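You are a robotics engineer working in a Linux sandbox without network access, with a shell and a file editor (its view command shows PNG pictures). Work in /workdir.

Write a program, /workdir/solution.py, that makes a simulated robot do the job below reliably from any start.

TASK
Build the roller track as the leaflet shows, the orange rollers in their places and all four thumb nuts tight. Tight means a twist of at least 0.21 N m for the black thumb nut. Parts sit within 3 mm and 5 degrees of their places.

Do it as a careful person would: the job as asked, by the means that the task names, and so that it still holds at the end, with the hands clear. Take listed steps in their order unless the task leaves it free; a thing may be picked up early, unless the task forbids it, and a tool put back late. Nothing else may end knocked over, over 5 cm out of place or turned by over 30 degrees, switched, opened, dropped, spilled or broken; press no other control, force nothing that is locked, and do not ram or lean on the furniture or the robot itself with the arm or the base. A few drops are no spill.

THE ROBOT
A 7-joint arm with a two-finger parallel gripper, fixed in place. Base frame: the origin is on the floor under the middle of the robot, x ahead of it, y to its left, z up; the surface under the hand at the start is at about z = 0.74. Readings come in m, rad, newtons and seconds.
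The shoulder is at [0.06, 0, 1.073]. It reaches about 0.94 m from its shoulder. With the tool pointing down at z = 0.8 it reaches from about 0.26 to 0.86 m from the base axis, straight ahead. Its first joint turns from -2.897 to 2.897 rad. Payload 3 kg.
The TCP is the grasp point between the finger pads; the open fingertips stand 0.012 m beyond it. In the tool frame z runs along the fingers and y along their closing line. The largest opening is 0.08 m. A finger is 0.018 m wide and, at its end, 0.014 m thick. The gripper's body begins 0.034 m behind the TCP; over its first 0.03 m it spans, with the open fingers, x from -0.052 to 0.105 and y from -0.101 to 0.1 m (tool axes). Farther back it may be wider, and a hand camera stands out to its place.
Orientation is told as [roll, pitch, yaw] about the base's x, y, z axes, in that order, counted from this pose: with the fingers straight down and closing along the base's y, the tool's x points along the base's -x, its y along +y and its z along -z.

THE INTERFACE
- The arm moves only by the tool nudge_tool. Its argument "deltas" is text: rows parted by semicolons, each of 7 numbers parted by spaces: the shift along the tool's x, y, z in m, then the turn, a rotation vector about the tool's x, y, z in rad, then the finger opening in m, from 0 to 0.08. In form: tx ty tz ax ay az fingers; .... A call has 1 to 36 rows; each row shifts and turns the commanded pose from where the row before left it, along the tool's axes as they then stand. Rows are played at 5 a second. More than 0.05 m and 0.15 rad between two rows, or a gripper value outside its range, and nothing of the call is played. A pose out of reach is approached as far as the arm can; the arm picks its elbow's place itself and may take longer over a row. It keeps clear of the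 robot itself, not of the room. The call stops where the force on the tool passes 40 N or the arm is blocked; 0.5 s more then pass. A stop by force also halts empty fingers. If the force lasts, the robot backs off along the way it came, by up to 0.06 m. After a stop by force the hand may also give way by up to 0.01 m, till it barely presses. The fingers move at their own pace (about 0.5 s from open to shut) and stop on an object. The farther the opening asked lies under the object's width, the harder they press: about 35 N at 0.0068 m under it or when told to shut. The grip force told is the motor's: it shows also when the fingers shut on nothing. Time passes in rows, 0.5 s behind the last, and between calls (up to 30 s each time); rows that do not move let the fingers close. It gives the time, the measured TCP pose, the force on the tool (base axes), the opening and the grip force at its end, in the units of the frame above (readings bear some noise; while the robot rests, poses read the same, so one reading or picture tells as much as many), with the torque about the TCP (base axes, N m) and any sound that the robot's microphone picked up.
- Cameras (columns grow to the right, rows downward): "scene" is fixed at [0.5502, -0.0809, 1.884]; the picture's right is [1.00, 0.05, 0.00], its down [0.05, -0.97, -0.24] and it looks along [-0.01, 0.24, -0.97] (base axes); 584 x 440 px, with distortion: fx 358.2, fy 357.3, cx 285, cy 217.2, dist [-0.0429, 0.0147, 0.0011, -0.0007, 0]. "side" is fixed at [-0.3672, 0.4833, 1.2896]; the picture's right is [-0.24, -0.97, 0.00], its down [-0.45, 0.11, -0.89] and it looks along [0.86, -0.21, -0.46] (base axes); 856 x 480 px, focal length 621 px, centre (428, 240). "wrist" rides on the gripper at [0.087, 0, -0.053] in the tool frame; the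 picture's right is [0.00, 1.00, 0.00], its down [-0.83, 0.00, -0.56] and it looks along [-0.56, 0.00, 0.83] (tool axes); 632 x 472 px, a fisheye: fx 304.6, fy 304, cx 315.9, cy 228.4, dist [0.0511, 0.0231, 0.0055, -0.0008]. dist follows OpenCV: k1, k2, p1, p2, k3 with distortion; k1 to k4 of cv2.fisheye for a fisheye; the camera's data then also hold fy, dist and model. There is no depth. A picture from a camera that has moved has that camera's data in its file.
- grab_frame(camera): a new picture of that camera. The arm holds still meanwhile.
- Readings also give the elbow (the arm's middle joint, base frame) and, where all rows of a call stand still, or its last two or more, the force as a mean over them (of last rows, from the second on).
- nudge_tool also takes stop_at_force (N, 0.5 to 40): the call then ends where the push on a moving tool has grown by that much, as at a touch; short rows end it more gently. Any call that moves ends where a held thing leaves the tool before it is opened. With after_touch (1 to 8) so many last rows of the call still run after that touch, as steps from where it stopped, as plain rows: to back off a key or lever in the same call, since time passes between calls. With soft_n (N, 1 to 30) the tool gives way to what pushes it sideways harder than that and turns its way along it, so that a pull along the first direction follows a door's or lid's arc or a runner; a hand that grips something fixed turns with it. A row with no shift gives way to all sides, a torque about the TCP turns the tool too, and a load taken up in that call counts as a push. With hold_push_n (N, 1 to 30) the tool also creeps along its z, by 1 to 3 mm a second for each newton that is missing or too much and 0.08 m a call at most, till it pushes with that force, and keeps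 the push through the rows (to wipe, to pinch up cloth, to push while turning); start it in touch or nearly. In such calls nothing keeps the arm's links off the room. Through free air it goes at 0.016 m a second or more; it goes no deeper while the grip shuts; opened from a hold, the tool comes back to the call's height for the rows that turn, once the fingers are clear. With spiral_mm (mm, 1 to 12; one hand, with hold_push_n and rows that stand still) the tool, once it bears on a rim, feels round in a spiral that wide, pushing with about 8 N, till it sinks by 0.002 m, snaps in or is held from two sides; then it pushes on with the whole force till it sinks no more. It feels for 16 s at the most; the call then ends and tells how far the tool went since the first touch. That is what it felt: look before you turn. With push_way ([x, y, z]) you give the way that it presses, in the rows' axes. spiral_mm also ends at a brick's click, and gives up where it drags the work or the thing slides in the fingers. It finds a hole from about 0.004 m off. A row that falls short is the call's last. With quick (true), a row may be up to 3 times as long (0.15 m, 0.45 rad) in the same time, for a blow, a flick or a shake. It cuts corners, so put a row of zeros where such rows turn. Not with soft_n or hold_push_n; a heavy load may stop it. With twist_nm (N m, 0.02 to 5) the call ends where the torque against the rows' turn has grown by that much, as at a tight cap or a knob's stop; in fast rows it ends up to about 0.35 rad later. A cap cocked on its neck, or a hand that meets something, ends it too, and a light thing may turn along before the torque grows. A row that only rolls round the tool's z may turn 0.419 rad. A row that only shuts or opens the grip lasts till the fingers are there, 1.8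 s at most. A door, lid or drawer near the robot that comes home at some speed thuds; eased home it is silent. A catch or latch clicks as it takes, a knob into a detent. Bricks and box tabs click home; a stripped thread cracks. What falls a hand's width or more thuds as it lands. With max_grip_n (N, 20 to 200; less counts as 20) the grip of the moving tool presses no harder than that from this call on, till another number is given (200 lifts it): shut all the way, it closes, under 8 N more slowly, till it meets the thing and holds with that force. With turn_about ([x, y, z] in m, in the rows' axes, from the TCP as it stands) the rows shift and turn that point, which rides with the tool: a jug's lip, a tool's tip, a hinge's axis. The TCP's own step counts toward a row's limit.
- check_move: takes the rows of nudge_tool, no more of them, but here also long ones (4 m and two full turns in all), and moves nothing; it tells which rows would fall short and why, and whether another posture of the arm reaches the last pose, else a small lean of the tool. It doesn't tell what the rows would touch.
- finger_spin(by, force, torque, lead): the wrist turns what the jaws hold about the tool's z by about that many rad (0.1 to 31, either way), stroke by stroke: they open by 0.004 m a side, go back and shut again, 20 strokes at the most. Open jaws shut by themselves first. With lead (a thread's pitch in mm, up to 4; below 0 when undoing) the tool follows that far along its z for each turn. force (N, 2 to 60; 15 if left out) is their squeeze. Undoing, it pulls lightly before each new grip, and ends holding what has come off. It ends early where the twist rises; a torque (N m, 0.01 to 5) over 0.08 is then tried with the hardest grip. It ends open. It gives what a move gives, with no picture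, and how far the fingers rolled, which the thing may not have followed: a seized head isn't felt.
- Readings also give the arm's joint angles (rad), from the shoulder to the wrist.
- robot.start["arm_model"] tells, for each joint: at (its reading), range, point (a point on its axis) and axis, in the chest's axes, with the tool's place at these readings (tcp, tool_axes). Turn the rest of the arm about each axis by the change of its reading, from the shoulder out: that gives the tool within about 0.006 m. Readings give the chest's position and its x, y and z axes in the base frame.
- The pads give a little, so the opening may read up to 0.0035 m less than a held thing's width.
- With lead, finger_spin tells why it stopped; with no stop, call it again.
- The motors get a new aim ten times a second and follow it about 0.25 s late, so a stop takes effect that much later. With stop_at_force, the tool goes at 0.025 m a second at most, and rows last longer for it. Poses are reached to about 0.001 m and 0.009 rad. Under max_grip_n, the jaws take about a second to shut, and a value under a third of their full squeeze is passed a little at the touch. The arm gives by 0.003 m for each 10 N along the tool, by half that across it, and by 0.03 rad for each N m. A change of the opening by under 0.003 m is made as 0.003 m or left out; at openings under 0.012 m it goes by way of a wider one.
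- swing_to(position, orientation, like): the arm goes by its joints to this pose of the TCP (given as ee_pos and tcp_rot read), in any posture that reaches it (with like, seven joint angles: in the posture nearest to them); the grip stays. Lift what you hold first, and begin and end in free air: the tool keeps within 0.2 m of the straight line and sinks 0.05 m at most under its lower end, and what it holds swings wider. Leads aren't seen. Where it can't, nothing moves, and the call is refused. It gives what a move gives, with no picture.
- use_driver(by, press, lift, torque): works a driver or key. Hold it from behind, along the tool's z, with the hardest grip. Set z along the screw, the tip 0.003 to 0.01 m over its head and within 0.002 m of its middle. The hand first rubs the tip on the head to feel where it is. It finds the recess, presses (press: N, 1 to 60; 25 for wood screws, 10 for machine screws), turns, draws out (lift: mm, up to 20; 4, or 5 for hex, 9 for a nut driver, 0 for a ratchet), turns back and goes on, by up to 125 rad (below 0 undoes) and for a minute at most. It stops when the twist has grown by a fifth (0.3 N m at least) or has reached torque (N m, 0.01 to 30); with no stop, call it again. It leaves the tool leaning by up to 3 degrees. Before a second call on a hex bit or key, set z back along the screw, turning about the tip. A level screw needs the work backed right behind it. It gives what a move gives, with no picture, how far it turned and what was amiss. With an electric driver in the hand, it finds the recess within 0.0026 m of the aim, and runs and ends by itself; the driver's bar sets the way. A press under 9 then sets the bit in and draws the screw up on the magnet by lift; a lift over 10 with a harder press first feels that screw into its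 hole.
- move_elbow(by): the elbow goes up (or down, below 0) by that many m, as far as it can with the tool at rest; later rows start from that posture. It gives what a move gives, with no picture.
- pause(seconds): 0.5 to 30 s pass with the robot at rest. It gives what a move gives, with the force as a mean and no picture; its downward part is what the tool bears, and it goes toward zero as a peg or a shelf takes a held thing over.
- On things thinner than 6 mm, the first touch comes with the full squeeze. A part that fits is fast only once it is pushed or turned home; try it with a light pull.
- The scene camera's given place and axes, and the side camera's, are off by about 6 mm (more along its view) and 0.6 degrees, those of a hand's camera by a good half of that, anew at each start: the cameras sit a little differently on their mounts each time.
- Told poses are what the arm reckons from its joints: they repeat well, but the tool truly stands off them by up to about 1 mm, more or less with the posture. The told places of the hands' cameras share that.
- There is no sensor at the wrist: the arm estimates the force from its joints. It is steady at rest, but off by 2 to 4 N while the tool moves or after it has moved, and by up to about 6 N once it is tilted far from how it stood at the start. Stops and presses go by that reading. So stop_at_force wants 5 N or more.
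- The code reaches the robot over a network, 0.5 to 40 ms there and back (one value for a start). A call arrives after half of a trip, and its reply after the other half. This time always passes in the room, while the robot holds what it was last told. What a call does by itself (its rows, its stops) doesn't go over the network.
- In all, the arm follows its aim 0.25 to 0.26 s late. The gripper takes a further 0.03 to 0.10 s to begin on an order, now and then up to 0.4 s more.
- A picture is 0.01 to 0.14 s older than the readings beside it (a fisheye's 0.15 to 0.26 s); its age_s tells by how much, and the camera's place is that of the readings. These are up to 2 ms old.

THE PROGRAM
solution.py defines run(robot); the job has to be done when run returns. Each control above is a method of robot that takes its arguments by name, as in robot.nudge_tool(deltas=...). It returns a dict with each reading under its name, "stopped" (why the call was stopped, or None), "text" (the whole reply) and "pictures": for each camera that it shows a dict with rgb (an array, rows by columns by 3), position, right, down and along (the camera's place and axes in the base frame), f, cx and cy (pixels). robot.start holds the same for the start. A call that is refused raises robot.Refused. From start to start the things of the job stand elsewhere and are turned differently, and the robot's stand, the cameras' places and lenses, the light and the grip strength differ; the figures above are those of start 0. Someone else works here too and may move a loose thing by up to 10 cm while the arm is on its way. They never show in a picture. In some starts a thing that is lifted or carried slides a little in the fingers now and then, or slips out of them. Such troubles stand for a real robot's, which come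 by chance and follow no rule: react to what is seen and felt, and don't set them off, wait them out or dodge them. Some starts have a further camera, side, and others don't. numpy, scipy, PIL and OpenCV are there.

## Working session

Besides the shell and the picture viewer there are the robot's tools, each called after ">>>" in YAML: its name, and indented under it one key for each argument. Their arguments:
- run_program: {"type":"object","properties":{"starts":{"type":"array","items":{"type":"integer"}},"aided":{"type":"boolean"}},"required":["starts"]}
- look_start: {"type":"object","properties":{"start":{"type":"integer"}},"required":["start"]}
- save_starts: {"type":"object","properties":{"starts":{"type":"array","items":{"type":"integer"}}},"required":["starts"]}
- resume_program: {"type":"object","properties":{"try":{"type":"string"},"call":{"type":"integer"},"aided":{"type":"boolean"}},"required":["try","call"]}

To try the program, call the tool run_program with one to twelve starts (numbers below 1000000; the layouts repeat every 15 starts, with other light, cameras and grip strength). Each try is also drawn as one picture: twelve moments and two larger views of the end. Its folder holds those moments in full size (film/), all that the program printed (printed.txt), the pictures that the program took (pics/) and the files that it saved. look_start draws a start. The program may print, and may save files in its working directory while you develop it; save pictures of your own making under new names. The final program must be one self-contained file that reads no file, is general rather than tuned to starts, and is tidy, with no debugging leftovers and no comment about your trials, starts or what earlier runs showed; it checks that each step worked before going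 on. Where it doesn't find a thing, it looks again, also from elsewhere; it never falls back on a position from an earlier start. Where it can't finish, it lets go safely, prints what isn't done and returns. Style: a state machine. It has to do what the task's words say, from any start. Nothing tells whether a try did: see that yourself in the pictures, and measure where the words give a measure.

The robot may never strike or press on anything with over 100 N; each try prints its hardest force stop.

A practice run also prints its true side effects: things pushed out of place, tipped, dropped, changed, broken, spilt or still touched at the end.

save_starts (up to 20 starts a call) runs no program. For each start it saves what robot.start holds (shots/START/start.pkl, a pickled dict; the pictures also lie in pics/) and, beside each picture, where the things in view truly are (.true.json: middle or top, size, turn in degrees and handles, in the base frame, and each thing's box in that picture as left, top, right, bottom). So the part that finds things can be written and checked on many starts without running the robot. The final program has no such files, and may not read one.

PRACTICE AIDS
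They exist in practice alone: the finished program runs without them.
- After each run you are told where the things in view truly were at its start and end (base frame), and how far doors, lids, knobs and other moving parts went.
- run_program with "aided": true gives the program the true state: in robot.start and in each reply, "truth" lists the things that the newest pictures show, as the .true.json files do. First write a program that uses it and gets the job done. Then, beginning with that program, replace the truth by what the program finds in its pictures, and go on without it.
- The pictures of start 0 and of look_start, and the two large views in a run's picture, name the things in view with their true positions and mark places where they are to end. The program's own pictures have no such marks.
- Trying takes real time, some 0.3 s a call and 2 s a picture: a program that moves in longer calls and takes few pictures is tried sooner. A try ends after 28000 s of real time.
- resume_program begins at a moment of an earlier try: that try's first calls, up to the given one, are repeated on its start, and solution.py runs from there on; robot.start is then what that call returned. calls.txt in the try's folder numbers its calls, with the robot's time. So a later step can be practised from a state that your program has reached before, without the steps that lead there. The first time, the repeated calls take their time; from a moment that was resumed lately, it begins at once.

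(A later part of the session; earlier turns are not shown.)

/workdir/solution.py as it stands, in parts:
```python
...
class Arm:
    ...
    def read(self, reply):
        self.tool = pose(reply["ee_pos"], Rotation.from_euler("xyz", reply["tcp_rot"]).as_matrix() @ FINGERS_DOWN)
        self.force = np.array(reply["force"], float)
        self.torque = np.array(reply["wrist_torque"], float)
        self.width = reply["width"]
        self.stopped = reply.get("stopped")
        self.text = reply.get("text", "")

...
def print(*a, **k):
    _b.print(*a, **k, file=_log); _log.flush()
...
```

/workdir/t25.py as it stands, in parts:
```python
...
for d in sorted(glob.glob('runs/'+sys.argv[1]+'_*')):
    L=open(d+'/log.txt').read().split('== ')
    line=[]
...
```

>>> run_program:
  starts: [1,2,4,5,6,7,9,10,11,12,13,14]

```text
start 1: the program ran to its end; ended at 1412 s after 828 calls; force stops 0; side effects: none; picture: runs/018_start1/film.png
truly, at the start (base frame, m): track frame middle [0.63, 0.411, 0.789], turned -45.0 degrees; grey track roller middle [0.282, 0.547, 0.766], turned 54.0 degrees; grey track roller middle [0.333, 0.619, 0.766], turned 54.0 degrees; grey track roller middle [0.359, 0.655, 0.766], turned 54.0 degrees; grey track roller middle [0.41, 0.726, 0.766], turned 54.0 degrees; orange brake roller middle [0.308, 0.583, 0.766], turned 54.0 degrees; grey track roller middle [0.436, 0.762, 0.766], turned 54.0 degrees; orange brake roller middle [0.385, 0.69, 0.766], turned 54.0 degrees; axle keeper middle [0.747, 0.158, 0.757], turned 63.0 degrees; yellow guide rail middle [0.836, 0.113, 0.76], turned 63.0 degrees; axle keeper middle [0.792, 0.135, 0.757], turned 63.0 degrees; yellow guide rail middle [0.881, 0.09, 0.76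], turned 63.0 degrees; red end stop middle [0.928, 0.066, 0.784], turned 63.0 degrees; white spacer middle [0.476, 0.351, 0.751], turned 5.0 degrees; white spacer middle [0.565, 0.274, 0.751], turned -141.0 degrees; white spacer middle [0.488, 0.215, 0.749], turned 121.0 degrees
truly, at the end (base frame, m): track frame middle [0.629, 0.409, 0.789], turned -46.0 degrees; grey track roller middle [0.531, 0.511, 0.779], turned -46.0 degrees; grey track roller middle [0.623, 0.415, 0.779], turned -46.0 degrees; grey track roller middle [0.593, 0.447, 0.779], turned -46.0 degrees; grey track roller middle [0.684, 0.353, 0.779], turned -46.0 degrees; orange brake roller middle [0.715, 0.321, 0.779], turned -46.0 degrees; grey track roller middle [0.563, 0.479, 0.779], turned -46.0 degrees; orange brake roller middle [0.653, 0.384, 0.779], turned -46.0 degrees; axle keeper middle [0.697, 0.488, 0.788], turned -46.0 degrees; yellow guide rail middle [0.549, 0.345, 0.819], turned 134.0 degrees; axle keeper middle [0.549, 0.344, 0.788], turned 134.0 degrees; yellow guide rail middle [0.697, 0.488, 0.819], turned -46.0 degrees; red end stop middle [0.732, 0.302, 0.794], turned 44.0 degrees; white spacer middle [0.624, 0.265, 0.802], turned 2.0 degrees; white spacer middle [0.472, 0.423, 0.802], turned -128.0 degrees; white spacer middle [0.621, 0.567, 0.802], turned -153.0 degrees
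filled 20 tight 4 t 1411.8 pics 178 cpu 99; inspect>CHOOSE end stop @60; unseated end stop @67; insert>ALIGN spacer @107; insert>ALIGN spacer @110; insert>ALIGN spacer @113; insert>ALIGN spacer @116; fit_held-fail@144; nut -2; nut -2; nut -2; nut -1

start 2: the program ran to its end; ended at 1507 s after 879 calls; force stops 0; side effects: none; picture: runs/018_start2/film.png
truly, at the start (base frame, m): track frame middle [0.437, -0.432, 0.789], turned -144.0 degrees; grey track roller middle [0.5, -0.056, 0.766], turned -34.0 degrees; grey track roller middle [0.573, -0.105, 0.766], turned -34.0 degrees; grey track roller middle [0.61, -0.13, 0.766], turned -34.0 degrees; grey track roller middle [0.683, -0.178, 0.766], turned -34.0 degrees; orange brake roller middle [0.537, -0.081, 0.766], turned -34.0 degrees; grey track roller middle [0.719, -0.203, 0.766], turned -34.0 degrees; orange brake roller middle [0.646, -0.154, 0.766], turned -34.0 degrees; axle keeper middle [0.211, -0.525, 0.757], turned -45.0 degrees; yellow guide rail middle [0.14, -0.595, 0.76], turned -45.0 degrees; axle keeper middle [0.175, -0.56, 0.757], turned -45.0 degrees; yellow guide rail middle [-0.016, -0.687, 0.746], turned 122.0 degrees; red end stop middle [0.067, -0.668, 0.784], turned -45.0 degrees; white spacer middle [0.232, -0.244, 0.751], turned 27.0 degrees; white spacer middle [0.36, -0.261, 0.749], turned -128.0 degrees; white spacer middle [0.214, -0.409, 0.751], turned -177.0 degrees
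truly, at the end (base frame, m): track frame middle [0.436, -0.431, 0.789], turned -144.0 degrees; grey track roller middle [0.372, -0.477, 0.779], turned 36.0 degrees; grey track roller middle [0.551, -0.349, 0.779], turned -144.0 degrees; grey track roller middle [0.479, -0.399, 0.779], turned 36.0 degrees; grey track roller middle [0.514, -0.374, 0.779], turned 36.0 degrees; orange brake roller middle [0.336, -0.503, 0.779], turned 36.0 degrees; grey track roller middle [0.443, -0.426, 0.779], turned -144.0 degrees; orange brake roller middle [0.407, -0.451, 0.779], turned -144.0 degrees; axle keeper middle [0.504, -0.51, 0.788], turned 36.0 degrees; yellow guide rail middle [0.503, -0.511, 0.819], turned 36.0 degrees; axle keeper middle [0.383, -0.343, 0.788], turned 36.0 degrees; yellow guide rail middle [0.382, -0.343, 0.819], turned -144.0 degrees; red end stop middle [0.315, -0.519, 0.794], turned -54.0 degrees; white spacer middle [0.414, -0.574, 0.802], turned 37.0 degrees; white spacer middle [0.473, -0.278, 0.802], turned -70.0 degrees; white spacer middle [0.592, -0.446, 0.802], turned 143.0 degrees
filled 20 tight 4 t 1507.2 pics 166 cpu 102; fit_lying-fail@130; nut -2; nut -3; nut -3; nut -5

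start 4: the program ran to its end; ended at 1393 s after 819 calls; force stops 0; side effects: none; picture: runs/018_start4/film.png
truly, at the start (base frame, m): track frame middle [0.5, 0.333, 0.789], turned -45.0 degrees; grey track roller middle [0.127, 0.505, 0.766], turned 44.0 degrees; grey track roller middle [0.191, 0.566, 0.766], turned 44.0 degrees; grey track roller middle [0.222, 0.596, 0.766], turned 44.0 degrees; grey track roller middle [0.286, 0.657, 0.766], turned 44.0 degrees; orange brake roller middle [0.159, 0.535, 0.766], turned 44.0 degrees; grey track roller middle [0.317, 0.688, 0.766], turned 44.0 degrees; orange brake roller middle [0.254, 0.627, 0.766], turned 44.0 degrees; axle keeper middle [0.647, 0.186, 0.757], turned 42.0 degrees; yellow guide rail middle [0.715, 0.112, 0.76], turned 42.0 degrees; axle keeper middle [0.681, 0.149, 0.757], turned 42.0 degrees; yellow guide rail middle [0.738, 0.063, 0.76], turned -135.0 degrees; red end stop middle [0.784, 0.036, 0.784], turned 42.0 degrees; white spacer middle [0.365, 0.505, 0.751], turned -42.0 degrees; white spacer middle [0.135, 0.345, 0.751], turned 68.0 degrees; white spacer middle [0.509, 0.001, 0.751], turned 90.0 degrees
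truly, at the end (base frame, m): track frame middle [0.5, 0.33, 0.789], turned -45.0 degrees; grey track roller middle [0.494, 0.336, 0.779], turned 135.0 degrees; grey track roller middle [0.4, 0.429, 0.779], turned -45.0 degrees; grey track roller middle [0.556, 0.273, 0.779], turned 135.0 degrees; grey track roller middle [0.463, 0.367, 0.779], turned -45.0 degrees; orange brake roller middle [0.525, 0.305, 0.779], turned 135.0 degrees; grey track roller middle [0.432, 0.399, 0.779], turned -45.0 degrees; orange brake roller middle [0.587, 0.242, 0.779], turned 135.0 degrees; axle keeper middle [0.567, 0.409, 0.788], turned 135.0 degrees; yellow guide rail middle [0.567, 0.409, 0.819], turned 135.0 degrees; axle keeper middle [0.421, 0.263, 0.788], turned 135.0 degrees; yellow guide rail middle [0.421, 0.263, 0.819], turned -45.0 degrees; red end stop middle [0.605, 0.224, 0.794], turned 45.0 degrees; white spacer middle [0.498, 0.186, 0.802], turned -132.0 degrees; white spacer middle [0.489, 0.487, 0.802], turned 38.0 degrees; white spacer middle [0.644, 0.331, 0.802], turned 105.0 degrees
filled 20 tight 4 t 1392.7 pics 179 cpu 100; unseated end stop @80; fit_held-fail@145; nut -2; nut -2; nut -2; spiral@174; nut -2

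start 5: the program ran to its end; ended at 1312 s after 755 calls; force stops 0; side effects: none; picture: runs/018_start5/film.png
truly, at the start (base frame, m): track frame middle [0.649, -0.156, 0.789], turned -94.0 degrees; grey track roller middle [0.484, 0.198, 0.766], turned -7.0 degrees; grey track roller middle [0.572, 0.187, 0.766], turned -7.0 degrees; grey track roller middle [0.615, 0.182, 0.766], turned -7.0 degrees; grey track roller middle [0.703, 0.171, 0.766], turned -7.0 degrees; orange brake roller middle [0.528, 0.192, 0.766], turned -7.0 degrees; grey track roller middle [0.746, 0.166, 0.766], turned -7.0 degrees; orange brake roller middle [0.659, 0.176, 0.766], turned -7.0 degrees; axle keeper middle [0.618, -0.421, 0.757], turned -14.0 degrees; yellow guide rail middle [0.594, -0.518, 0.76], turned -14.0 degrees; axle keeper middle [0.606, -0.469, 0.757], turned -14.0 degrees; yellow guide rail middle [0.581, -0.566, 0.76], turned -14.0 degrees; red end stop middle [0.569, -0.618, 0.784], turned -14.0 degrees; white spacer middle [0.391, -0.002, 0.751], turned -54.0 degrees; white spacer middle [0.497, -0.125, 0.751], turned 33.0 degrees; white spacer middle [0.423, 0.071, 0.751], turned 82.0 degrees
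truly, at the end (base frame, m): track frame middle [0.649, -0.157, 0.789], turned -94.0 degrees; grey track roller middle [0.652, -0.104, 0.779], turned 86.0 degrees; grey track roller middle [0.644, -0.236, 0.779], turned -93.0 degrees; grey track roller middle [0.658, -0.016, 0.779], turned 86.0 degrees; grey track roller middle [0.655, -0.06, 0.779], turned 86.0 degrees; orange brake roller middle [0.646, -0.192, 0.779], turned -94.0 degrees; grey track roller middle [0.649, -0.147, 0.779], turned -94.0 degrees; orange brake roller middle [0.641, -0.28, 0.779], turned -94.0 degrees; axle keeper middle [0.547, -0.142, 0.788], turned 86.0 degrees; yellow guide rail middle [0.547, -0.142, 0.819], turned 86.0 degrees; axle keeper middle [0.753, -0.154, 0.788], turned 86.0 degrees; yellow guide rail middle [0.752, -0.155, 0.819], turned 87.0 degrees; red end stop middle [0.639, -0.305, 0.794], turned -4.0 degrees; white spacer middle [0.759, -0.045, 0.802], turned -47.0 degrees; white spacer middle [0.554, -0.032, 0.802], turned 45.0 degrees; white spacer middle [0.539, -0.252, 0.802], turned 33.0 degrees
filled 20 tight 4 t 1312.1 pics 167 cpu 113; insert>ALIGN grey roller @57; insert>ALIGN keeper @74; insert>ALIGN keeper @77; spiral@135; nut -2; nut -2; spiral@153; nut -2; nut -3

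start 6: the program ran to its end; ended at 1300 s after 747 calls; force stops 0; side effects: none; picture: runs/018_start6/film.png
truly, at the start (base frame, m): track frame middle [0.474, 0.459, 0.789], turned -45.0 degrees; grey track roller middle [0.06, 0.576, 0.766], turned 41.0 degrees; grey track roller middle [0.127, 0.633, 0.766], turned 41.0 degrees; grey track roller middle [0.16, 0.662, 0.766], turned 41.0 degrees; grey track roller middle [0.227, 0.72, 0.766], turned 41.0 degrees; orange brake roller middle [0.094, 0.604, 0.766], turned 41.0 degrees; grey track roller middle [0.26, 0.749, 0.766], turned 41.0 degrees; orange brake roller middle [0.193, 0.691, 0.766], turned 41.0 degrees; axle keeper middle [0.613, 0.217, 0.757], turned 69.0 degrees; yellow guide rail middle [0.707, 0.182, 0.76], turned 69.0 degrees; axle keeper middle [0.66, 0.2, 0.757], turned 69.0 degrees; yellow guide rail middle [0.754, 0.164, 0.76], turned 69.0 degrees; red end stop middle [0.803, 0.146, 0.784], turned 69.0 degrees; white spacer middle [0.007, 0.539, 0.751], turned -1.0 degrees; white spacer middle [0.198, 0.484, 0.751], turned 93.0 degrees; white spacer middle [0.469, 0.26, 0.751], turned -133.0 degrees
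truly, at the end (base frame, m): track frame middle [0.474, 0.457, 0.789], turned -45.0 degrees; grey track roller middle [0.437, 0.494, 0.779], turned -45.0 degrees; grey track roller middle [0.405, 0.525, 0.779], turned -45.0 degrees; grey track roller middle [0.468, 0.463, 0.779], turned 135.0 degrees; grey track roller middle [0.374, 0.556, 0.779], turned -45.0 degrees; orange brake roller middle [0.499, 0.432, 0.779], turned -45.0 degrees; grey track roller middle [0.53, 0.4, 0.779], turned -45.0 degrees; orange brake roller middle [0.561, 0.37, 0.779], turned 135.0 degrees; axle keeper middle [0.395, 0.389, 0.788], turned 135.0 degrees; yellow guide rail middle [0.396, 0.39, 0.819], turned 135.0 degrees; axle keeper middle [0.542, 0.535, 0.788], turned 135.0 degrees; yellow guide rail middle [0.541, 0.535, 0.819], turned 135.0 degrees; red end stop middle [0.58, 0.352, 0.794], turned 45.0 degrees; white spacer middle [0.619, 0.458, 0.802], turned -45.0 degrees; white spacer middle [0.473, 0.312, 0.802], turned 109.0 degrees; white spacer middle [0.317, 0.468, 0.802], turned 121.0 degrees
filled 20 tight 4 t 1299.7 pics 159 cpu 93; fit_held-fail@103; fit_lying-fail@123; fit_held-fail@125; spiral@127; nut -2; nut -1; nut -2; nut -2

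start 7: the program ran to its end; ended at 1345 s after 766 calls; force stops 0; side effects: none; picture: runs/018_start7/film.png
truly, at the start (base frame, m): track frame middle [0.581, 0.352, 0.789], turned -38.0 degrees; grey track roller middle [0.232, 0.53, 0.766], turned 49.0 degrees; grey track roller middle [0.29, 0.597, 0.766], turned 49.0 degrees; grey track roller middle [0.319, 0.63, 0.766], turned 49.0 degrees; grey track roller middle [0.376, 0.697, 0.766], turned 49.0 degrees; orange brake roller middle [0.261, 0.564, 0.766], turned 49.0 degrees; grey track roller middle [0.405, 0.73, 0.766], turned 49.0 degrees; orange brake roller middle [0.347, 0.664, 0.766], turned 49.0 degrees; axle keeper middle [0.698, 0.134, 0.757], turned 31.0 degrees; yellow guide rail middle [0.75, 0.049, 0.76], turned 31.0 degrees; axle keeper middle [0.724, 0.091, 0.757], turned 31.0 degrees; yellow guide rail middle [0.776, 0.006, 0.76], turned 31.0 degrees; red end stop middle [0.803, -0.04, 0.784], turned 31.0 degrees; white spacer middle [0.458, 0.236, 0.751], turned -66.0 degrees; white spacer middle [0.566, 0.0, 0.751], turned 91.0 degrees; white spacer middle [0.318, 0.23, 0.751], turned 27.0 degrees
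truly, at the end (base frame, m): track frame middle [0.581, 0.352, 0.789], turned -38.0 degrees; grey track roller middle [0.47, 0.44, 0.779], turned -38.0 degrees; grey track roller middle [0.643, 0.303, 0.779], turned -38.0 degrees; grey track roller middle [0.575, 0.358, 0.779], turned -38.0 degrees; grey track roller middle [0.54, 0.385, 0.779], turned -38.0 degrees; orange brake roller middle [0.678, 0.276, 0.779], turned -38.0 degrees; grey track roller middle [0.505, 0.413, 0.779], turned -38.0 degrees; orange brake roller middle [0.608, 0.331, 0.779], turned -38.0 degrees; axle keeper middle [0.637, 0.439, 0.788], turned -38.0 degrees; yellow guide rail middle [0.639, 0.438, 0.819], turned 142.0 degrees; axle keeper middle [0.51, 0.276, 0.788], turned 142.0 degrees; yellow guide rail middle [0.51, 0.277, 0.819], turned 141.0 degrees; red end stop middle [0.697, 0.26, 0.794], turned 52.0 degrees; white spacer middle [0.596, 0.209, 0.802], turned -73.0 degrees; white spacer middle [0.423, 0.345, 0.802], turned 153.0 degrees; white spacer middle [0.724, 0.37, 0.802], turned 19.0 degrees
filled 20 tight 4 t 1344.5 pics 165 cpu 98; nut -2; nut -2; nut -2; nut -2

start 9: the program ran to its end; ended at 1378 s after 810 calls; force stops 0; side effects: none; picture: runs/018_start9/film.png
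truly, at the start (base frame, m): track frame middle [0.621, 0.329, 0.789], turned 142.0 degrees; grey track roller middle [0.253, 0.457, 0.766], turned 52.0 degrees; grey track roller middle [0.307, 0.527, 0.766], turned 52.0 degrees; grey track roller middle [0.334, 0.561, 0.766], turned 52.0 degrees; grey track roller middle [0.388, 0.631, 0.766], turned 52.0 degrees; orange brake roller middle [0.28, 0.492, 0.766], turned 52.0 degrees; grey track roller middle [0.415, 0.665, 0.766], turned 52.0 degrees; orange brake roller middle [0.361, 0.596, 0.766], turned 52.0 degrees; axle keeper middle [0.701, 0.105, 0.757], turned 45.0 degrees; yellow guide rail middle [0.772, 0.034, 0.76], turned 45.0 degrees; axle keeper middle [0.737, 0.069, 0.757], turned 45.0 degrees; yellow guide rail middle [0.911, -0.107, 0.746], turned -141.0 degrees; red end stop middle [0.845, -0.039, 0.784], turned 45.0 degrees; white spacer middle [0.382, 0.272, 0.759], turned -46.0 degrees; white spacer middle [0.545, 0.001, 0.751], turned -176.0 degrees; white spacer middle [0.445, 0.265, 0.751], turned 121.0 degrees
truly, at the end (base frame, m): track frame middle [0.621, 0.329, 0.789], turned 142.0 degrees; grey track roller middle [0.663, 0.296, 0.779], turned 142.0 degrees; grey track roller middle [0.733, 0.243, 0.779], turned -38.0 degrees; grey track roller middle [0.698, 0.269, 0.779], turned -38.0 degrees; grey track roller middle [0.628, 0.323, 0.779], turned -38.0 degrees; orange brake roller middle [0.523, 0.404, 0.779], turned -38.0 degrees; grey track roller middle [0.559, 0.377, 0.779], turned -38.0 degrees; orange brake roller middle [0.594, 0.35, 0.779], turned 142.0 degrees; axle keeper middle [0.566, 0.242, 0.788], turned -38.0 degrees; yellow guide rail middle [0.692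, 0.404, 0.819], turned 142.0 degrees; axle keeper middle [0.692, 0.404, 0.788], turned 142.0 degrees; yellow guide rail middle [0.565, 0.243, 0.819], turned 142.0 degrees; red end stop middle [0.504, 0.42, 0.794], turned 52.0 degrees; white spacer middle [0.652, 0.174, 0.802], turned -68.0 degrees; white spacer middle [0.605, 0.472, 0.802], turned -154.0 degrees; white spacer middle [0.778, 0.337, 0.802], turned 128.0 degrees
filled 20 tight 4 t 1378.3 pics 185 cpu 99; insert>ALIGN orange roller @29; insert>ALIGN grey roller @39; insert>ALIGN grey roller @49; insert>ALIGN keeper @87; insert>ALIGN keeper @90; insert>ALIGN keeper @93; insert>ALIGN rail @131; insert>ALIGN rail @134; insert>ALIGN rail @137; spiral@153; nut -2; nut -2; nut -3; fit_held-fail@178; spiral@180; nut -3

start 10: the program ran to its end; ended at 1744 s after 1023 calls; force stops 0; side effects: none; picture: runs/018_start10/film.png
truly, at the start (base frame, m): track frame middle [0.648, 0.415, 0.789], turned -46.0 degrees; grey track roller middle [0.211, 0.554, 0.766], turned 32.0 degrees; grey track roller middle [0.286, 0.601, 0.766], turned 32.0 degrees; grey track roller middle [0.323, 0.624, 0.766], turned 32.0 degrees; grey track roller middle [0.397, 0.672, 0.766], turned 32.0 degrees; orange brake roller middle [0.248, 0.577, 0.766], turned 32.0 degrees; grey track roller middle [0.434, 0.695, 0.766], turned 32.0 degrees; orange brake roller middle [0.36, 0.648, 0.766], turned 32.0 degrees; axle keeper middle [0.796, 0.23, 0.757], turned 26.0 degrees; yellow guide rail middle [0.84, 0.14, 0.76], turned 26.0 degrees; axle keeper middle [0.818, 0.185, 0.757], turned 26.0 degrees; yellow guide rail middle [0.862, 0.095, 0.76], turned 26.0 degrees; red end stop middle [0.886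, 0.048, 0.784], turned 26.0 degrees; white spacer middle [0.468, 0.377, 0.751], turned 106.0 degrees; white spacer middle [0.336, 0.376, 0.749], turned 126.0 degrees; white spacer middle [0.471, 0.535, 0.751], turned -147.0 degrees
truly, at the end (base frame, m): track frame middle [0.647, 0.414, 0.789], turned -46.0 degrees; grey track roller middle [0.641, 0.42, 0.779], turned -46.0 degrees; grey track roller middle [0.549, 0.517, 0.779], turned -46.0 degrees; grey track roller middle [0.579, 0.483, 0.779], turned -46.0 degrees; grey track roller middle [0.611, 0.452, 0.779], turned -46.0 degrees; orange brake roller middle [0.732, 0.325, 0.779], turned -46.0 degrees; grey track roller middle [0.701, 0.357, 0.779], turned -46.0 degrees; orange brake roller middle [0.671, 0.39, 0.779], turned -46.0 degrees; axle keeper middle [0.715, 0.493, 0.788], turned -46.0 degrees; yellow guide rail middle [0.566, 0.35, 0.819], turned 134.0 degrees; axle keeper middle [0.567, 0.35, 0.788], turned 134.0 degrees; yellow guide rail middle [0.715, 0.491, 0.819], turned -46.0 degrees; red end stop middle [0.749, 0.306, 0.794], turned 44.0 degrees; white spacer middle [0.79, 0.412, 0.802], turned 89.0 degrees; white spacer middle [0.638, 0.571, 0.802], turned -125.0 degrees; white spacer middle [0.49, 0.428, 0.802], turned 151.0 degrees
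filled 20 tight 4 t 1743.6 pics 207 cpu 174; insert>ALIGN spacer @113; insert>ALIGN spacer @116; insert>ALIGN rail @133; insert>ALIGN rail @136; insert>ALIGN rail @139; insert>ALIGN rail @142; nut -2; nut -3; fit_lying-fail@166; fit_lying-fail@167; inspect>SURVEY thumb nut @167; fit_lying-fail@178; fit_lying-fail@179; inspect>SURVEY thumb nut @179; spiral@193; nut -2; nut -3

start 11: the program ran to its end; ended at 1330 s after 776 calls; force stops 0; side effects: none; picture: runs/018_start11/film.png
truly, at the start (base frame, m): track frame middle [0.558, 0.465, 0.789], turned -46.0 degrees; grey track roller middle [0.155, 0.622, 0.766], turned 40.0 degrees; grey track roller middle [0.223, 0.679, 0.766], turned 40.0 degrees; grey track roller middle [0.256, 0.707, 0.766], turned 40.0 degrees; grey track roller middle [0.323, 0.764, 0.766], turned 40.0 degrees; orange brake roller middle [0.189, 0.65, 0.766], turned 40.0 degrees; grey track roller middle [0.357, 0.792, 0.766], turned 40.0 degrees; orange brake roller middle [0.29, 0.736, 0.766], turned 40.0 degrees; axle keeper middle [0.648, 0.243, 0.757], turned 44.0 degrees; yellow guide rail middle [0.717, 0.17, 0.76], turned 44.0 degrees; axle keeper middle [0.683, 0.207, 0.757], turned 44.0 degrees; yellow guide rail middle [0.759, 0.138, 0.76], turned -140.0 degrees; red end stop middle [0.789, 0.096, 0.784], turned 44.0 degrees; white spacer middle [0.429, 0.252, 0.759], turned 133.0 degrees; white spacer middle [0.297, 0.33, 0.751], turned 156.0 degrees; white spacer middle [0.545, 0.068, 0.751], turned 157.0 degrees
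truly, at the end (base frame, m): track frame middle [0.558, 0.464, 0.789], turned -46.0 degrees; grey track roller middle [0.551, 0.471, 0.779], turned -46.0 degrees; grey track roller middle [0.491, 0.534, 0.779], turned -46.0 degrees; grey track roller middle [0.46, 0.567, 0.779], turned -46.0 degrees; grey track roller middle [0.522, 0.503, 0.779], turned -47.0 degrees; orange brake roller middle [0.643, 0.375, 0.779], turned -46.0 degrees; grey track roller middle [0.612, 0.408, 0.779], turned -46.0 degrees; orange brake roller middle [0.581, 0.439, 0.779], turned -46.0 degrees; axle keeper middle [0.477, 0.4, 0.788], turned -47.0 degrees; yellow guide rail middle [0.626, 0.542, 0.819], turned 134.0 degrees; axle keeper middle [0.627, 0.542, 0.788], turned 134.0 degrees; yellow guide rail middle [0.478, 0.4, 0.819], turned -46.0 degrees; red end stop middle [0.66, 0.356, 0.794], turned 44.0 degrees; white spacer middle [0.401, 0.479, 0.802], turned 150.0 degrees; white spacer middle [0.701, 0.462, 0.802], turned 125.0 degrees; white spacer middle [0.55, 0.621, 0.802], turned -159.0 degrees
filled 20 tight 4 t 1329.7 pics 163 cpu 98; insert>ALIGN grey roller @29; fit_lying-fail@126; nut -2; spiral@139; nut -4; spiral@148; nut -2; fit_lying-fail@154; fit_held-fail@156; nut -2

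start 12: the program ran to its end; ended at 1458 s after 864 calls; force stops 0; side effects: none; picture: runs/018_start12/film.png
truly, at the start (base frame, m): track frame middle [0.529, 0.399, 0.789], turned 145.0 degrees; grey track roller middle [0.22, 0.563, 0.766], turned 57.0 degrees; grey track roller middle [0.269, 0.636, 0.766], turned 57.0 degrees; grey track roller middle [0.293, 0.673, 0.766], turned 57.0 degrees; grey track roller middle [0.342, 0.746, 0.766], turned 57.0 degrees; orange brake roller middle [0.245, 0.6, 0.766], turned 57.0 degrees; grey track roller middle [0.366, 0.783, 0.766], turned 57.0 degrees; orange brake roller middle [0.317, 0.71, 0.766], turned 57.0 degrees; axle keeper middle [0.641, 0.132, 0.757], turned 66.0 degrees; yellow guide rail middle [0.732, 0.092, 0.76], turned 66.0 degrees; axle keeper middle [0.686, 0.112, 0.757], turned 66.0 degrees; yellow guide rail middle [0.778, 0.072, 0.76], turned 66.0 degrees; red end stop middle [0.826, 0.05, 0.784], turned 66.0 degrees; white spacer middle [0.302, 0.252, 0.751], turned 2.0 degrees; white spacer middle [0.181, 0.466, 0.751], turned 20.0 degrees; white spacer middle [0.465, 0.091, 0.751], turned 12.0 degrees
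truly, at the end (base frame, m): track frame middle [0.529, 0.399, 0.789], turned 145.0 degrees; grey track roller middle [0.573, 0.369, 0.779], turned -35.0 degrees; grey track roller middle [0.61, 0.345, 0.779], turned -35.0 degrees; grey track roller middle [0.537, 0.395, 0.779], turned -35.0 degrees; grey track roller middle [0.646, 0.32, 0.779], turned 145.0 degrees; orange brake roller middle [0.428, 0.47, 0.779], turned -35.0 degrees; grey track roller middle [0.464, 0.444, 0.779], turned -35.0 degrees; orange brake roller middle [0.501, 0.419, 0.779], turned 145.0 degrees; axle keeper middle [0.479, 0.309, 0.788], turned 145.0 degrees; yellow guide rail middle [0.596, 0.479, 0.819], turned 145.0 degrees; axle keeper middle [0.596, 0.479, 0.788], turned 145.0 degrees; yellow guide rail middle [0.479, 0.309, 0.819], turned 145.0 degrees; red end stop middle [0.406, 0.484, 0.794], turned 55.0 degrees; white spacer middle [0.569, 0.246, 0.802], turned -2.0 degrees; white spacer middle [0.686, 0.416, 0.802], turned -31.0 degrees; white spacer middle [0.388, 0.372, 0.802], turned 53.0 degrees
filled 20 tight 4 t 1457.7 pics 193 cpu 116; insert>ALIGN grey roller @15; insert>ALIGN orange roller @39; insert>ALIGN grey roller @49; insert>ALIGN grey roller @52; insert>ALIGN grey roller @69; insert>ALIGN keeper @86; insert>ALIGN keeper @89; insert>ALIGN keeper @92; insert>ALIGN rail @137; insert>ALIGN rail @140; insert>ALIGN rail @143; spiral@159; nut -1; spiral@168; nut -2; spiral@177; nut -2; grasp>CHOOSE thumb nut @183; fit_lying-fail@184; fit_held-fail@186; nut -1

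start 13: the program ran to its end; ended at 1493 s after 822 calls; force stops 0; side effects: none; picture: runs/018_start13/film.png
truly, at the start (base frame, m): track frame middle [0.572, 0.368, 0.789], turned -40.0 degrees; grey track roller middle [0.185, 0.452, 0.766], turned 51.0 degrees; grey track roller middle [0.241, 0.52, 0.766], turned 51.0 degrees; grey track roller middle [0.269, 0.554, 0.766], turned 51.0 degrees; grey track roller middle [0.325, 0.622, 0.766], turned 51.0 degrees; orange brake roller middle [0.213, 0.486, 0.766], turned 51.0 degrees; grey track roller middle [0.353, 0.656, 0.766], turned 51.0 degrees; orange brake roller middle [0.297, 0.588, 0.766], turned 51.0 degrees; axle keeper middle [0.807, 0.204, 0.757], turned 30.0 degrees; yellow guide rail middle [0.856, 0.117, 0.76], turned 30.0 degrees; axle keeper middle [0.832, 0.161, 0.757], turned 30.0 degrees; yellow guide rail middle [0.881, 0.074, 0.76], turned 30.0 degrees; red end stop middle [0.908, 0.028, 0.784], turned 30.0 degrees; white spacer middle [0.111, 0.433, 0.751], turned -120.0 degrees; white spacer middle [0.516, 0.037, 0.751], turned -41.0 degrees; white spacer middle [0.274, 0.269, 0.751], turned 159.0 degrees
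truly, at the end (base frame, m): track frame middle [0.571, 0.368, 0.789], turned -40.0 degrees; grey track roller middle [0.565, 0.374, 0.779], turned -40.0 degrees; grey track roller middle [0.633, 0.317, 0.779], turned -40.0 degrees; grey track roller middle [0.498, 0.43, 0.779], turned -40.0 degrees; grey track roller middle [0.531, 0.402, 0.779], turned -40.0 degrees; orange brake roller middle [0.666, 0.289, 0.779], turned -40.0 degrees; grey track roller middle [0.464, 0.459, 0.779], turned -40.0 degrees; orange brake roller middle [0.598, 0.346, 0.779], turned -40.0 degrees; axle keeper middle [0.632, 0.453, 0.788], turned 140.0 degrees; yellow guide rail middle [0.498, 0.295, 0.819], turned 140.0 degrees; axle keeper middle [0.499, 0.294, 0.788], turned 140.0 degrees; yellow guide rail middle [0.631, 0.453, 0.819], turned 140.0 degrees; red end stop middle [0.685, 0.272, 0.794], turned 50.0 degrees; white spacer middle [0.547, 0.523, 0.802], turned -160.0 degrees; white spacer middle [0.715, 0.381, 0.802], turned -22.0 degrees; white spacer middle [0.414, 0.365, 0.802], turned 134.0 degrees
filled 20 tight 4 t 1492.7 pics 188 cpu 178; insert>ALIGN grey roller @36; insert>ALIGN orange roller @46; carry>SURVEY keeper @74; carry>SURVEY rail @135; fit_held-fail@154; spiral@156; nut -3; fit_held-fail@163; nut -2; nut -2; spiral@183; nut -3

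start 14: the program ran to its end; ended at 1421 s after 824 calls; force stops 0; side effects: none; picture: runs/018_start14/film.png
truly, at the start (base frame, m): track frame middle [0.573, 0.361, 0.789], turned -50.0 degrees; grey track roller middle [0.154, 0.465, 0.766], turned 35.0 degrees; grey track roller middle [0.226, 0.516, 0.766], turned 35.0 degrees; grey track roller middle [0.262, 0.542, 0.766], turned 35.0 degrees; grey track roller middle [0.334, 0.593, 0.766], turned 35.0 degrees; orange brake roller middle [0.19, 0.491, 0.766], turned 35.0 degrees; grey track roller middle [0.37, 0.618, 0.766], turned 35.0 degrees; orange brake roller middle [0.298, 0.567, 0.766], turned 35.0 degrees; axle keeper middle [0.686, 0.128, 0.757], turned 45.0 degrees; yellow guide rail middle [0.756, 0.057, 0.76], turned 45.0 degrees; axle keeper middle [0.721, 0.092, 0.757], turned 45.0 degrees; yellow guide rail middle [0.792, 0.022, 0.76], turned 45.0 degrees; red end stop middle [0.829, -0.016, 0.784], turned 45.0 degrees; white spacer middle [0.5, 0.199, 0.751], turned -163.0 degrees; white spacer middle [0.291, 0.306, 0.759], turned -9.0 degrees; white spacer middle [0.538, 0.158, 0.751], turned 93.0 degrees
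truly, at the end (base frame, m): track frame middle [0.574, 0.36, 0.789], turned -50.0 degrees; grey track roller middle [0.568, 0.367, 0.779], turned 130.0 degrees; grey track roller middle [0.54, 0.402, 0.779], turned -50.0 degrees; grey track roller middle [0.483, 0.468, 0.779], turned 130.0 degrees; grey track roller middle [0.624, 0.299, 0.779], turned 130.0 degrees; orange brake roller middle [0.597, 0.333, 0.779], turned -50.0 degrees; grey track roller middle [0.512, 0.434, 0.779], turned -50.0 degrees; orange brake roller middle [0.653, 0.265, 0.779], turned 130.0 degrees; axle keeper middle [0.49, 0.301, 0.788], turned 130.0 degrees; yellow guide rail middle [0.489, 0.301, 0.819], turned 130.0 degrees; axle keeper middle [0.648, 0.433, 0.788], turned 130.0 degrees; yellow guide rail middle [0.648, 0.433, 0.819], turned 130.0 degrees; red end stop middle [0.67, 0.246, 0.794], turned 40.0 degrees; white spacer middle [0.577, 0.518, 0.802], turned -124.0 degrees; white spacer middle [0.718, 0.349, 0.802], turned -28.0 degrees; white spacer middle [0.559, 0.216, 0.802], turned 71.0 degrees
filled 20 tight 4 t 1421.0 pics 173 cpu 98; insert>ALIGN keeper @85; insert>ALIGN keeper @88; nut -3; check_nut>REACH_NUT thumb nut @153; nut 10; nut -5; nut -2; spiral@168; nut -2
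```

```bash
cd /workdir; cp solution.py /tmp/sol_018.py; cp -r src /tmp/src_018
cat > t28.py <<'EOF'
import re,sys
# t28.py run from to : condensed log between two pictures
L=open('runs/'+sys.argv[1]+'/log.txt').read().split('\n'); a,b=sys.argv[2:4]
i=next(k for k,l in enumerate(L) if l.endswith('grab '+a)); j=next(k for k,l in enumerate(L) if l.endswith('grab '+b))
for l in L[i-6:j+3]:
    if l.startswith('      ') or 'grab' in l: continue
    l=re.sub(r' T \[[^]]*\]| t [\d.]+|stop_at_force| mm| deg','',l).replace(', ',' ')
    if len(sys.argv)>4 and l.startswith('   #') and '=' not in l: continue
    print(l[:170])
EOF
python3 t28.py 018_start9 84 98; python3 t28.py 018_start12 135 146 s
```

```text
   fit_lying @83 OK q 1.00 1.00 n 78:1.0 8:1.0 32:1.0 [-0.4 0.3 0.0; -0.0 -0.0 -0.1]
== GRASP keeper
   #246  4  [0.7148 0.0468 0.7925] [0.0 -0.002 0.786] F [-0.8 0.2 0.0] w 0.0315 0.0 
   #247  1 =8.0 [0.7138 0.047 0.7631] [0.0 -0.003 0.786] F [0.2 1.1 2.5] w 0.0315 0.0 
   #248  1  [0.7138 0.0466 0.7628] [0.0 -0.002 0.786] F [0.1 0.9 2.1] w 0.0216 32.1 
   fit_held @84 OK q 0.93 0.93 n 49:1.0 16:0.8 [-0.8 0.2 0.0; -0.0 0.0 0.1] [-0.8 0.3 0.3; 0.0 -0.1 0.1]
== CARRY keeper
   #250  2  [0.7145 0.0466 0.7823] [0.0 -0.002 0.786] F [-1.8 1.7 -1.7] w 0.0216 31.8 
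   #251  22  [0.7178 0.3854 0.8769] [-0.002 0.0 2.484] F [-1.3 0.8 0.0] w 0.0216 32.0 
== ALIGN keeper
   fit_held @85 OK q 0.79 0.81 n 49:1.0 16:0.5 [-0.4 -0.0 0.0; -0.0 0.0 0.0] [0.1 -0.0 0.1; 0.0 0.2 0.0]
   fit_frame @85 OK q 0.82 n 1:0.0 30:1.0 534:1.0 [-0.4 -0.2 0.0; 0.0 0.0 0.1]
   #253  8  [0.7173 0.3861 0.8535] [-0.002 0.0 2.484] F [-0.7 0.7 -0.2] w 0.0216 32.0 
   fit_held @86 OK q 0.79 0.79 n 51:1.0 16:0.4 [-0.0 0.1 0.0; -0.0 0.0 0.0] [-0.0 0.1 -0.1; 0.0 0.2 0.0]
   fit_frame @86 OK q 0.85 n 1:0.2 30:1.0 451:1.0 [-0.0 0.1 0.0; 0.0 0.0 0.1]
   #255  4  [0.7173 0.3861 0.8535] [-0.002 0.0 2.484] F [-0.7 0.7 -0.2] w 0.0216 31.9 
== INSERT keeper
   #256  8 =14.0 [0.7183 0.3864 0.8477] [-0.002 -0.002 2.485] F [-3.3 0.2 3.2] w 0.0216 31.9 STOP
   #257  2  [0.7182 0.3863 0.8477] [-0.002 -0.002 2.485] F [-2.4 0.5 2.8] w 0.0216 32.0 
   fit_held @87 OK q 0.79 0.79 n 51:1.0 16:0.4 [0.0 0.0 0.0; -0.0 0.0 0.0] [-0.0 0.0 -0.1; 0.0 0.2 0.0]
   fit_frame @87 OK q 0.83 n 1:0.1 30:1.0 456:1.0 [-0.1 0.1 0.0; 0.0 0.0 -0.1]
   #259  5  [0.7178 0.3867 0.8671] [-0.002 0.0 2.484] F [-1.4 0.0 -2.0] w 0.0216 32.5 
!! insert>ALIGN keeper @87
== ALIGN keeper
   fit_held @88 OK q 0.79 0.79 n 51:1.0 16:0.4 [-0.0 -0.0 0.0; -0.0 0.0 -0.0] [-0.0 -0.0 -0.1; 0.0 0.1 -0.0]
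   fit_frame @88 OK q 0.83 n 1:0.1 30:1.0 496:1.0 [0.2 -0.3 0.0; 0.0 0.0 0.0]
   #261  4  [0.7187 0.3855 0.8535] [-0.002 0.0 2.484] F [-0.2 -0.6 -1.0] w 0.0216 32.0 
   fit_held @89 OK q 0.79 0.79 n 51:1.0 16:0.4 [0.0 0.0 0.0; -0.0 0.0 0.0] [0.0 0.0 -0.1; 0.0 0.2 0.0]
   fit_frame @89 OK q 0.84 n 1:0.2 30:1.0 453:1.0 [0.1 0.2 0.0; 0.0 0.0 0.0]
   #263  4  [0.7187 0.3855 0.8536] [-0.002 0.0 2.484] F [-0.2 -0.6 -1.0] w 0.0216 32.0 
== INSERT keeper
   #264  8 =14.0 [0.7189 0.3861 0.8476] [-0.002 -0.002 2.485] F [-2.7 0.3 1.0] w 0.0216 32.4 STOP
   #265  2  [0.7181 0.3853 0.8472] [0.0 0.002 2.484] F [-3.2 -1.2 0.4] w 0.0216 32.1 
   fit_held @90 OK q 0.79 0.79 n 51:1.0 16:0.4 [-0.0 -0.0 0.0; 0.0 0.0 0.0] [-0.0 -0.0 -0.1; 0.0 0.1 -0.0]
   fit_frame @90 OK q 0.85 n 1:0.2 30:1.0 428:1.0 [-0.1 -0.4 0.0; 0.0 0.0 0.0]
   #267  5  [0.7184 0.3857 0.8672] [-0.002 0.0 2.484] F [-1.6 1.0 -0.4] w 0.0216 31.8 
!! insert>ALIGN keeper @90
== ALIGN keeper
   fit_held @91 OK q 0.79 0.79 n 51:1.0 16:0.4 [-0.0 0.0 0.0; -0.0 0.0 -0.0] [-0.0 0.0 -0.1; -0.0 0.2 -0.0]
   fit_frame @91 OK q 0.84 n 1:0.1 30:1.0 497:1.0 [-0.1 0.1 0.0; 0.0 0.0 -0.1]
   #269  4  [0.7167 0.3872 0.8533] [-0.002 0.0 2.484] F [-1.7 1.3 0.5] w 0.0216 32.1 
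   fit_held @92 OK q 0.79 0.79 n 51:1.0 16:0.4 [0.0 0.0 -0.0; 0.0 0.0 0.0] [-0.0 0.0 -0.1; -0.0 0.1 0.0]
   fit_frame @92 OK q 0.87 n 1:0.2 30:1.0 448:1.0 [0.1 0.0 0.0; 0.0 0.0 0.1]
   #271  4  [0.7167 0.3872 0.8533] [-0.002 0.0 2.484] F [-1.6 1.4 0.4] w 0.0216 32.3 
== INSERT keeper
   #272  8 =14.0 [0.7173 0.3873 0.8476] [-0.002 -0.002 2.487] F [-1.8 0.7 2.3] w 0.0216 32.3 STOP
   #273  2  [0.7173 0.3873 0.8476] [-0.002 -0.002 2.487] F [-1.1 0.9 1.6] w 0.0216 31.8 
   fit_held @93 OK q 0.78 0.78 n 51:1.0 16:0.4 [0.0 0.0 0.0; -0.0 0.0 0.0] [0.0 -0.0 -0.0; 0.0 0.1 0.0]
   fit_frame @93 OK q 0.86 n 1:0.2 30:1.0 462:1.0 [0.1 0.3 0.0; 0.0 0.0 -0.1]
   #275  5  [0.7167 0.3873 0.8673] [-0.001 0.0 2.484] F [-1.6 1.8 -0.6] w 0.0216 32.3 
!! insert>ALIGN keeper @93
== ALIGN keeper
   fit_held @94 OK q 0.78 0.78 n 51:1.0 16:0.4 [-0.0 -0.0 0.0; -0.0 0.0 -0.0] [-0.0 -0.0 -0.1; 0.0 0.1 -0.0]
   fit_frame @94 OK q 0.85 n 1:0.1 30:1.0 495:1.0 [-0.0 -0.2 0.0; 0.0 0.0 0.0]
   #277  4  [0.7173 0.3849 0.8532] [-0.001 0.0 2.484] F [-1.5 1.9 0.2] w 0.0216 32.4 
   fit_held @95 OK q 0.79 0.82 n 51:1.0 16:0.5 [0.0 0.0 0.0; 0.0 0.0 0.0] [0.0 0.0 -0.1; 0.0 0.1 0.0]
   fit_frame @95 OK q 0.86 n 1:0.2 30:1.0 450:1.0 [-0.0 0.2 0.0; 0.0 0.0 -0.0]
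   #279  4  [0.7173 0.3849 0.8533] [-0.001 0.0 2.484] F [-1.5 1.9 0.2] w 0.0216 32.2 
== INSERT keeper
   #280  8 =14.0 [0.7169 0.3848 0.8369] [-0.001 0.0 2.484] F [-1.5 1.9 0.4] w 0.0216 31.7 
   #281  2  [0.7169 0.3848 0.8371] [-0.001 0.0 2.484] F [-1.6 1.9 0.3] w 0.0216 32.0 
   fit_held @96 OK q 0.79 0.79 n 51:1.0 16:0.4 [-0.0 -0.0 -0.0; 0.0 0.0 -0.0] [-0.0 -0.0 -0.1; 0.0 0.1 -0.0]
   fit_frame @96 OK q 0.98 n 24:1.0 381:1.0 [-0.1 0.3 0.0; 0.0 0.0 -0.0]
   #283  8 =7.0 [0.7172 0.3852 0.8071] [-0.001 0.0 2.484] F [-2.3 1.6 2.4] w 0.0216 31.9 
== RELEASE keeper
   #284  1  [0.7173 0.3853 0.8072] [-0.001 0.0 2.484] F [-2.3 1.5 3.5] w 0.0315 0.1 
   #285  2  [0.7167 0.3849 0.8271] [0.0 0.0 2.484] F [-0.8 1.5 -1.6] w 0.0315 0.1 
   #286  4  [0.7165 0.3848 0.8718] [-0.001 0.0 2.484] F [-0.5 0.8 0.9] w 0.0315 0.0 
== CHECK keeper
   #288  9  [0.6802 0.3377 0.8764] [-0.001 0.0 2.484] F [-0.9 1.3 0.3] w 0.0315 0.0 
   fit_seated @98 OK q 0.86 n 133:1.0 8:0.7 48:0.8 [-0.0 -0.5 0.1; -0.2 -0.0 0.1]
== CHOOSE 
   fit_held @134 OK q 0.85 0.84 n 46:1.0 16:0.7 [0.2 0.3 0.0; -0.0 0.0 0.1] [0.1 0.4 0.5; -0.0 -0.0 0.1]
== CARRY rail
== ALIGN rail
   fit_held @135 OK q 0.81 0.81 n 46:0.7 16:1.0 [0.1 0.0 0.0; -0.0 0.0 0.0] [0.1 0.1 0.3; -0.0 -0.1 0.0]
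   fit_frame @135 OK q 0.70 n 2:0.2 14:0.2 535:1.0 [-1.1 -0.6 0.0; 0.0 0.0 0.1]
   fit_held @136 OK q 0.82 0.87 n 45:0.8 16:1.0 [0.0 -0.0 0.0; -0.0 0.0 -0.0] [0.1 0.3 2.3; -0.0 -1.2 0.1]
   fit_frame @136 OK q 0.64 n 1:0.0 14:0.2 462:0.9 [-0.1 -0.2 0.0; 0.0 0.0 -0.0]
== INSERT rail
   #412  8 =14.0 [0.6207 0.4636 0.8477] [-0.004 0.01 2.541] F [-3.0 -0.2 8.9] w 0.0215 26.2 
   fit_held @137 OK q 0.42 0.79 n 49:0.7 16:0.9 [0.2 0.3 1.3; 0.0 1.7 0.2] [0.2 0.3 1.3; 0.0 1.7 0.2]
   fit_frame @137 OK q 0.70 n 1:0.0 13:0.6 423:0.9 [-0.0 -0.2 0.0; 0.0 0.0 0.0]
!! insert>ALIGN rail @137
== ALIGN rail
   fit_held @138 OK q 0.78 0.77 n 49:0.8 16:0.8 [0.0 0.1 -0.0; -0.0 0.0 0.1] [-0.1 0.1 -0.5; -0.0 0.4 0.1]
   fit_frame @138 OK q 0.71 n 1:0.2 14:0.4 475:0.9 [0.1 0.4 0.0; 0.0 0.0 -0.0]
   fit_held @139 OK q 0.82 0.81 n 49:0.8 16:0.9 [-0.0 0.0 -0.0; -0.0 0.0 0.0] [-0.0 0.0 -0.4; -0.0 0.3 0.0]
   fit_frame @139 OK q 0.65 n 1:0.0 14:0.4 476:0.9 [-0.2 -0.5 0.0; 0.0 0.0 0.1]
== INSERT rail
   #420  8 =14.0 [0.6229 0.4621 0.8531] [-0.002 -0.037 2.531] F [1.5 0.9 0.9] w 0.0215 25.6 STOP
   fit_held @140 OK q 0.61 0.84 n 47:0.8 16:0.9 [-0.0 0.0 0.1; -0.0 -0.9 0.0] [-0.0 0.0 0.1; -0.0 -0.9 0.0]
   fit_frame @140 OK q 0.65 n 1:0.0 14:0.4 439:0.9 [-0.1 -0.0 0.0; 0.0 0.0 0.1]
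!! insert>ALIGN rail @140
== ALIGN rail
   fit_held @141 OK q 0.84 0.81 n 47:0.7 16:1.0 [-0.1 0.0 -0.0; -0.0 0.0 -0.0] [-0.1 0.0 -0.1; -0.0 0.2 -0.0]
   fit_frame @141 OK q 0.70 n 1:0.0 14:0.4 494:1.0 [0.3 0.4 0.0; 0.0 0.0 -0.1]
   fit_held @142 OK q 0.86 0.86 n 47:0.8 16:0.9 [0.0 -0.0 0.0; -0.0 0.0 -0.0] [0.0 -0.0 0.1; -0.0 -0.0 -0.0]
   fit_frame @142 OK q 0.71 n 1:0.0 14:0.5 458:0.9 [-0.3 -0.4 0.0; 0.0 0.0 0.1]
== INSERT rail
   #428  9 =14.0 [0.6211 0.4639 0.8535] [0.0 -0.021 2.534] F [1.5 -0.3 1.3] w 0.0215 26.0 STOP
   fit_held @143 OK q 0.69 0.89 n 45:0.8 16:1.0 [0.0 -0.0 0.7; -0.0 -1.0 -0.0] [0.0 -0.0 0.7; -0.0 -1.0 -0.0]
   fit_frame @143 OK q 0.65 n 1:0.0 14:0.3 441:0.9 [0.3 -0.0 0.0; 0.0 0.0 0.0]
!! insert>ALIGN rail @143
== ALIGN rail
   fit_held @144 OK q 0.81 0.82 n 47:0.7 16:1.0 [-0.0 -0.0 -0.0; -0.0 0.0 -0.0] [-0.1 -0.0 -0.3; -0.0 0.2 -0.0]
   fit_frame @144 OK q 0.69 n 2:0.1 14:0.3 497:1.0 [-0.1 0.3 0.0; 0.0 0.0 -0.1]
   fit_held @145 OK q 0.85 0.85 n 45:0.8 16:0.9 [0.0 0.0 -0.0; -0.0 -0.0 -0.0] [0.0 0.0 -0.1; -0.0 0.0 -0.0]
   fit_frame @145 OK q 0.72 n 1:0.1 14:0.5 457:0.9 [0.1 0.1 0.0; 0.0 0.0 0.0]
== INSERT rail
   #436  8 =14.0 [0.6202 0.462 0.8408] [0.004 0.002 2.533] F [1.2 0.3 -0.2] w 0.0215 26.2 
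   fit_held @146 OK q 0.79 0.78 n 45:0.7 16:0.9 [-0.0 -0.0 0.0; -0.0 0.0 -0.0] [0.0 -0.0 0.4; -0.0 -0.2 -0.0]
   fit_frame @146 OK q 0.73 n 1:0.0 10:0.7 415:0.9 [-0.1 -0.2 0.0; 0.0 0.0 0.0]
```

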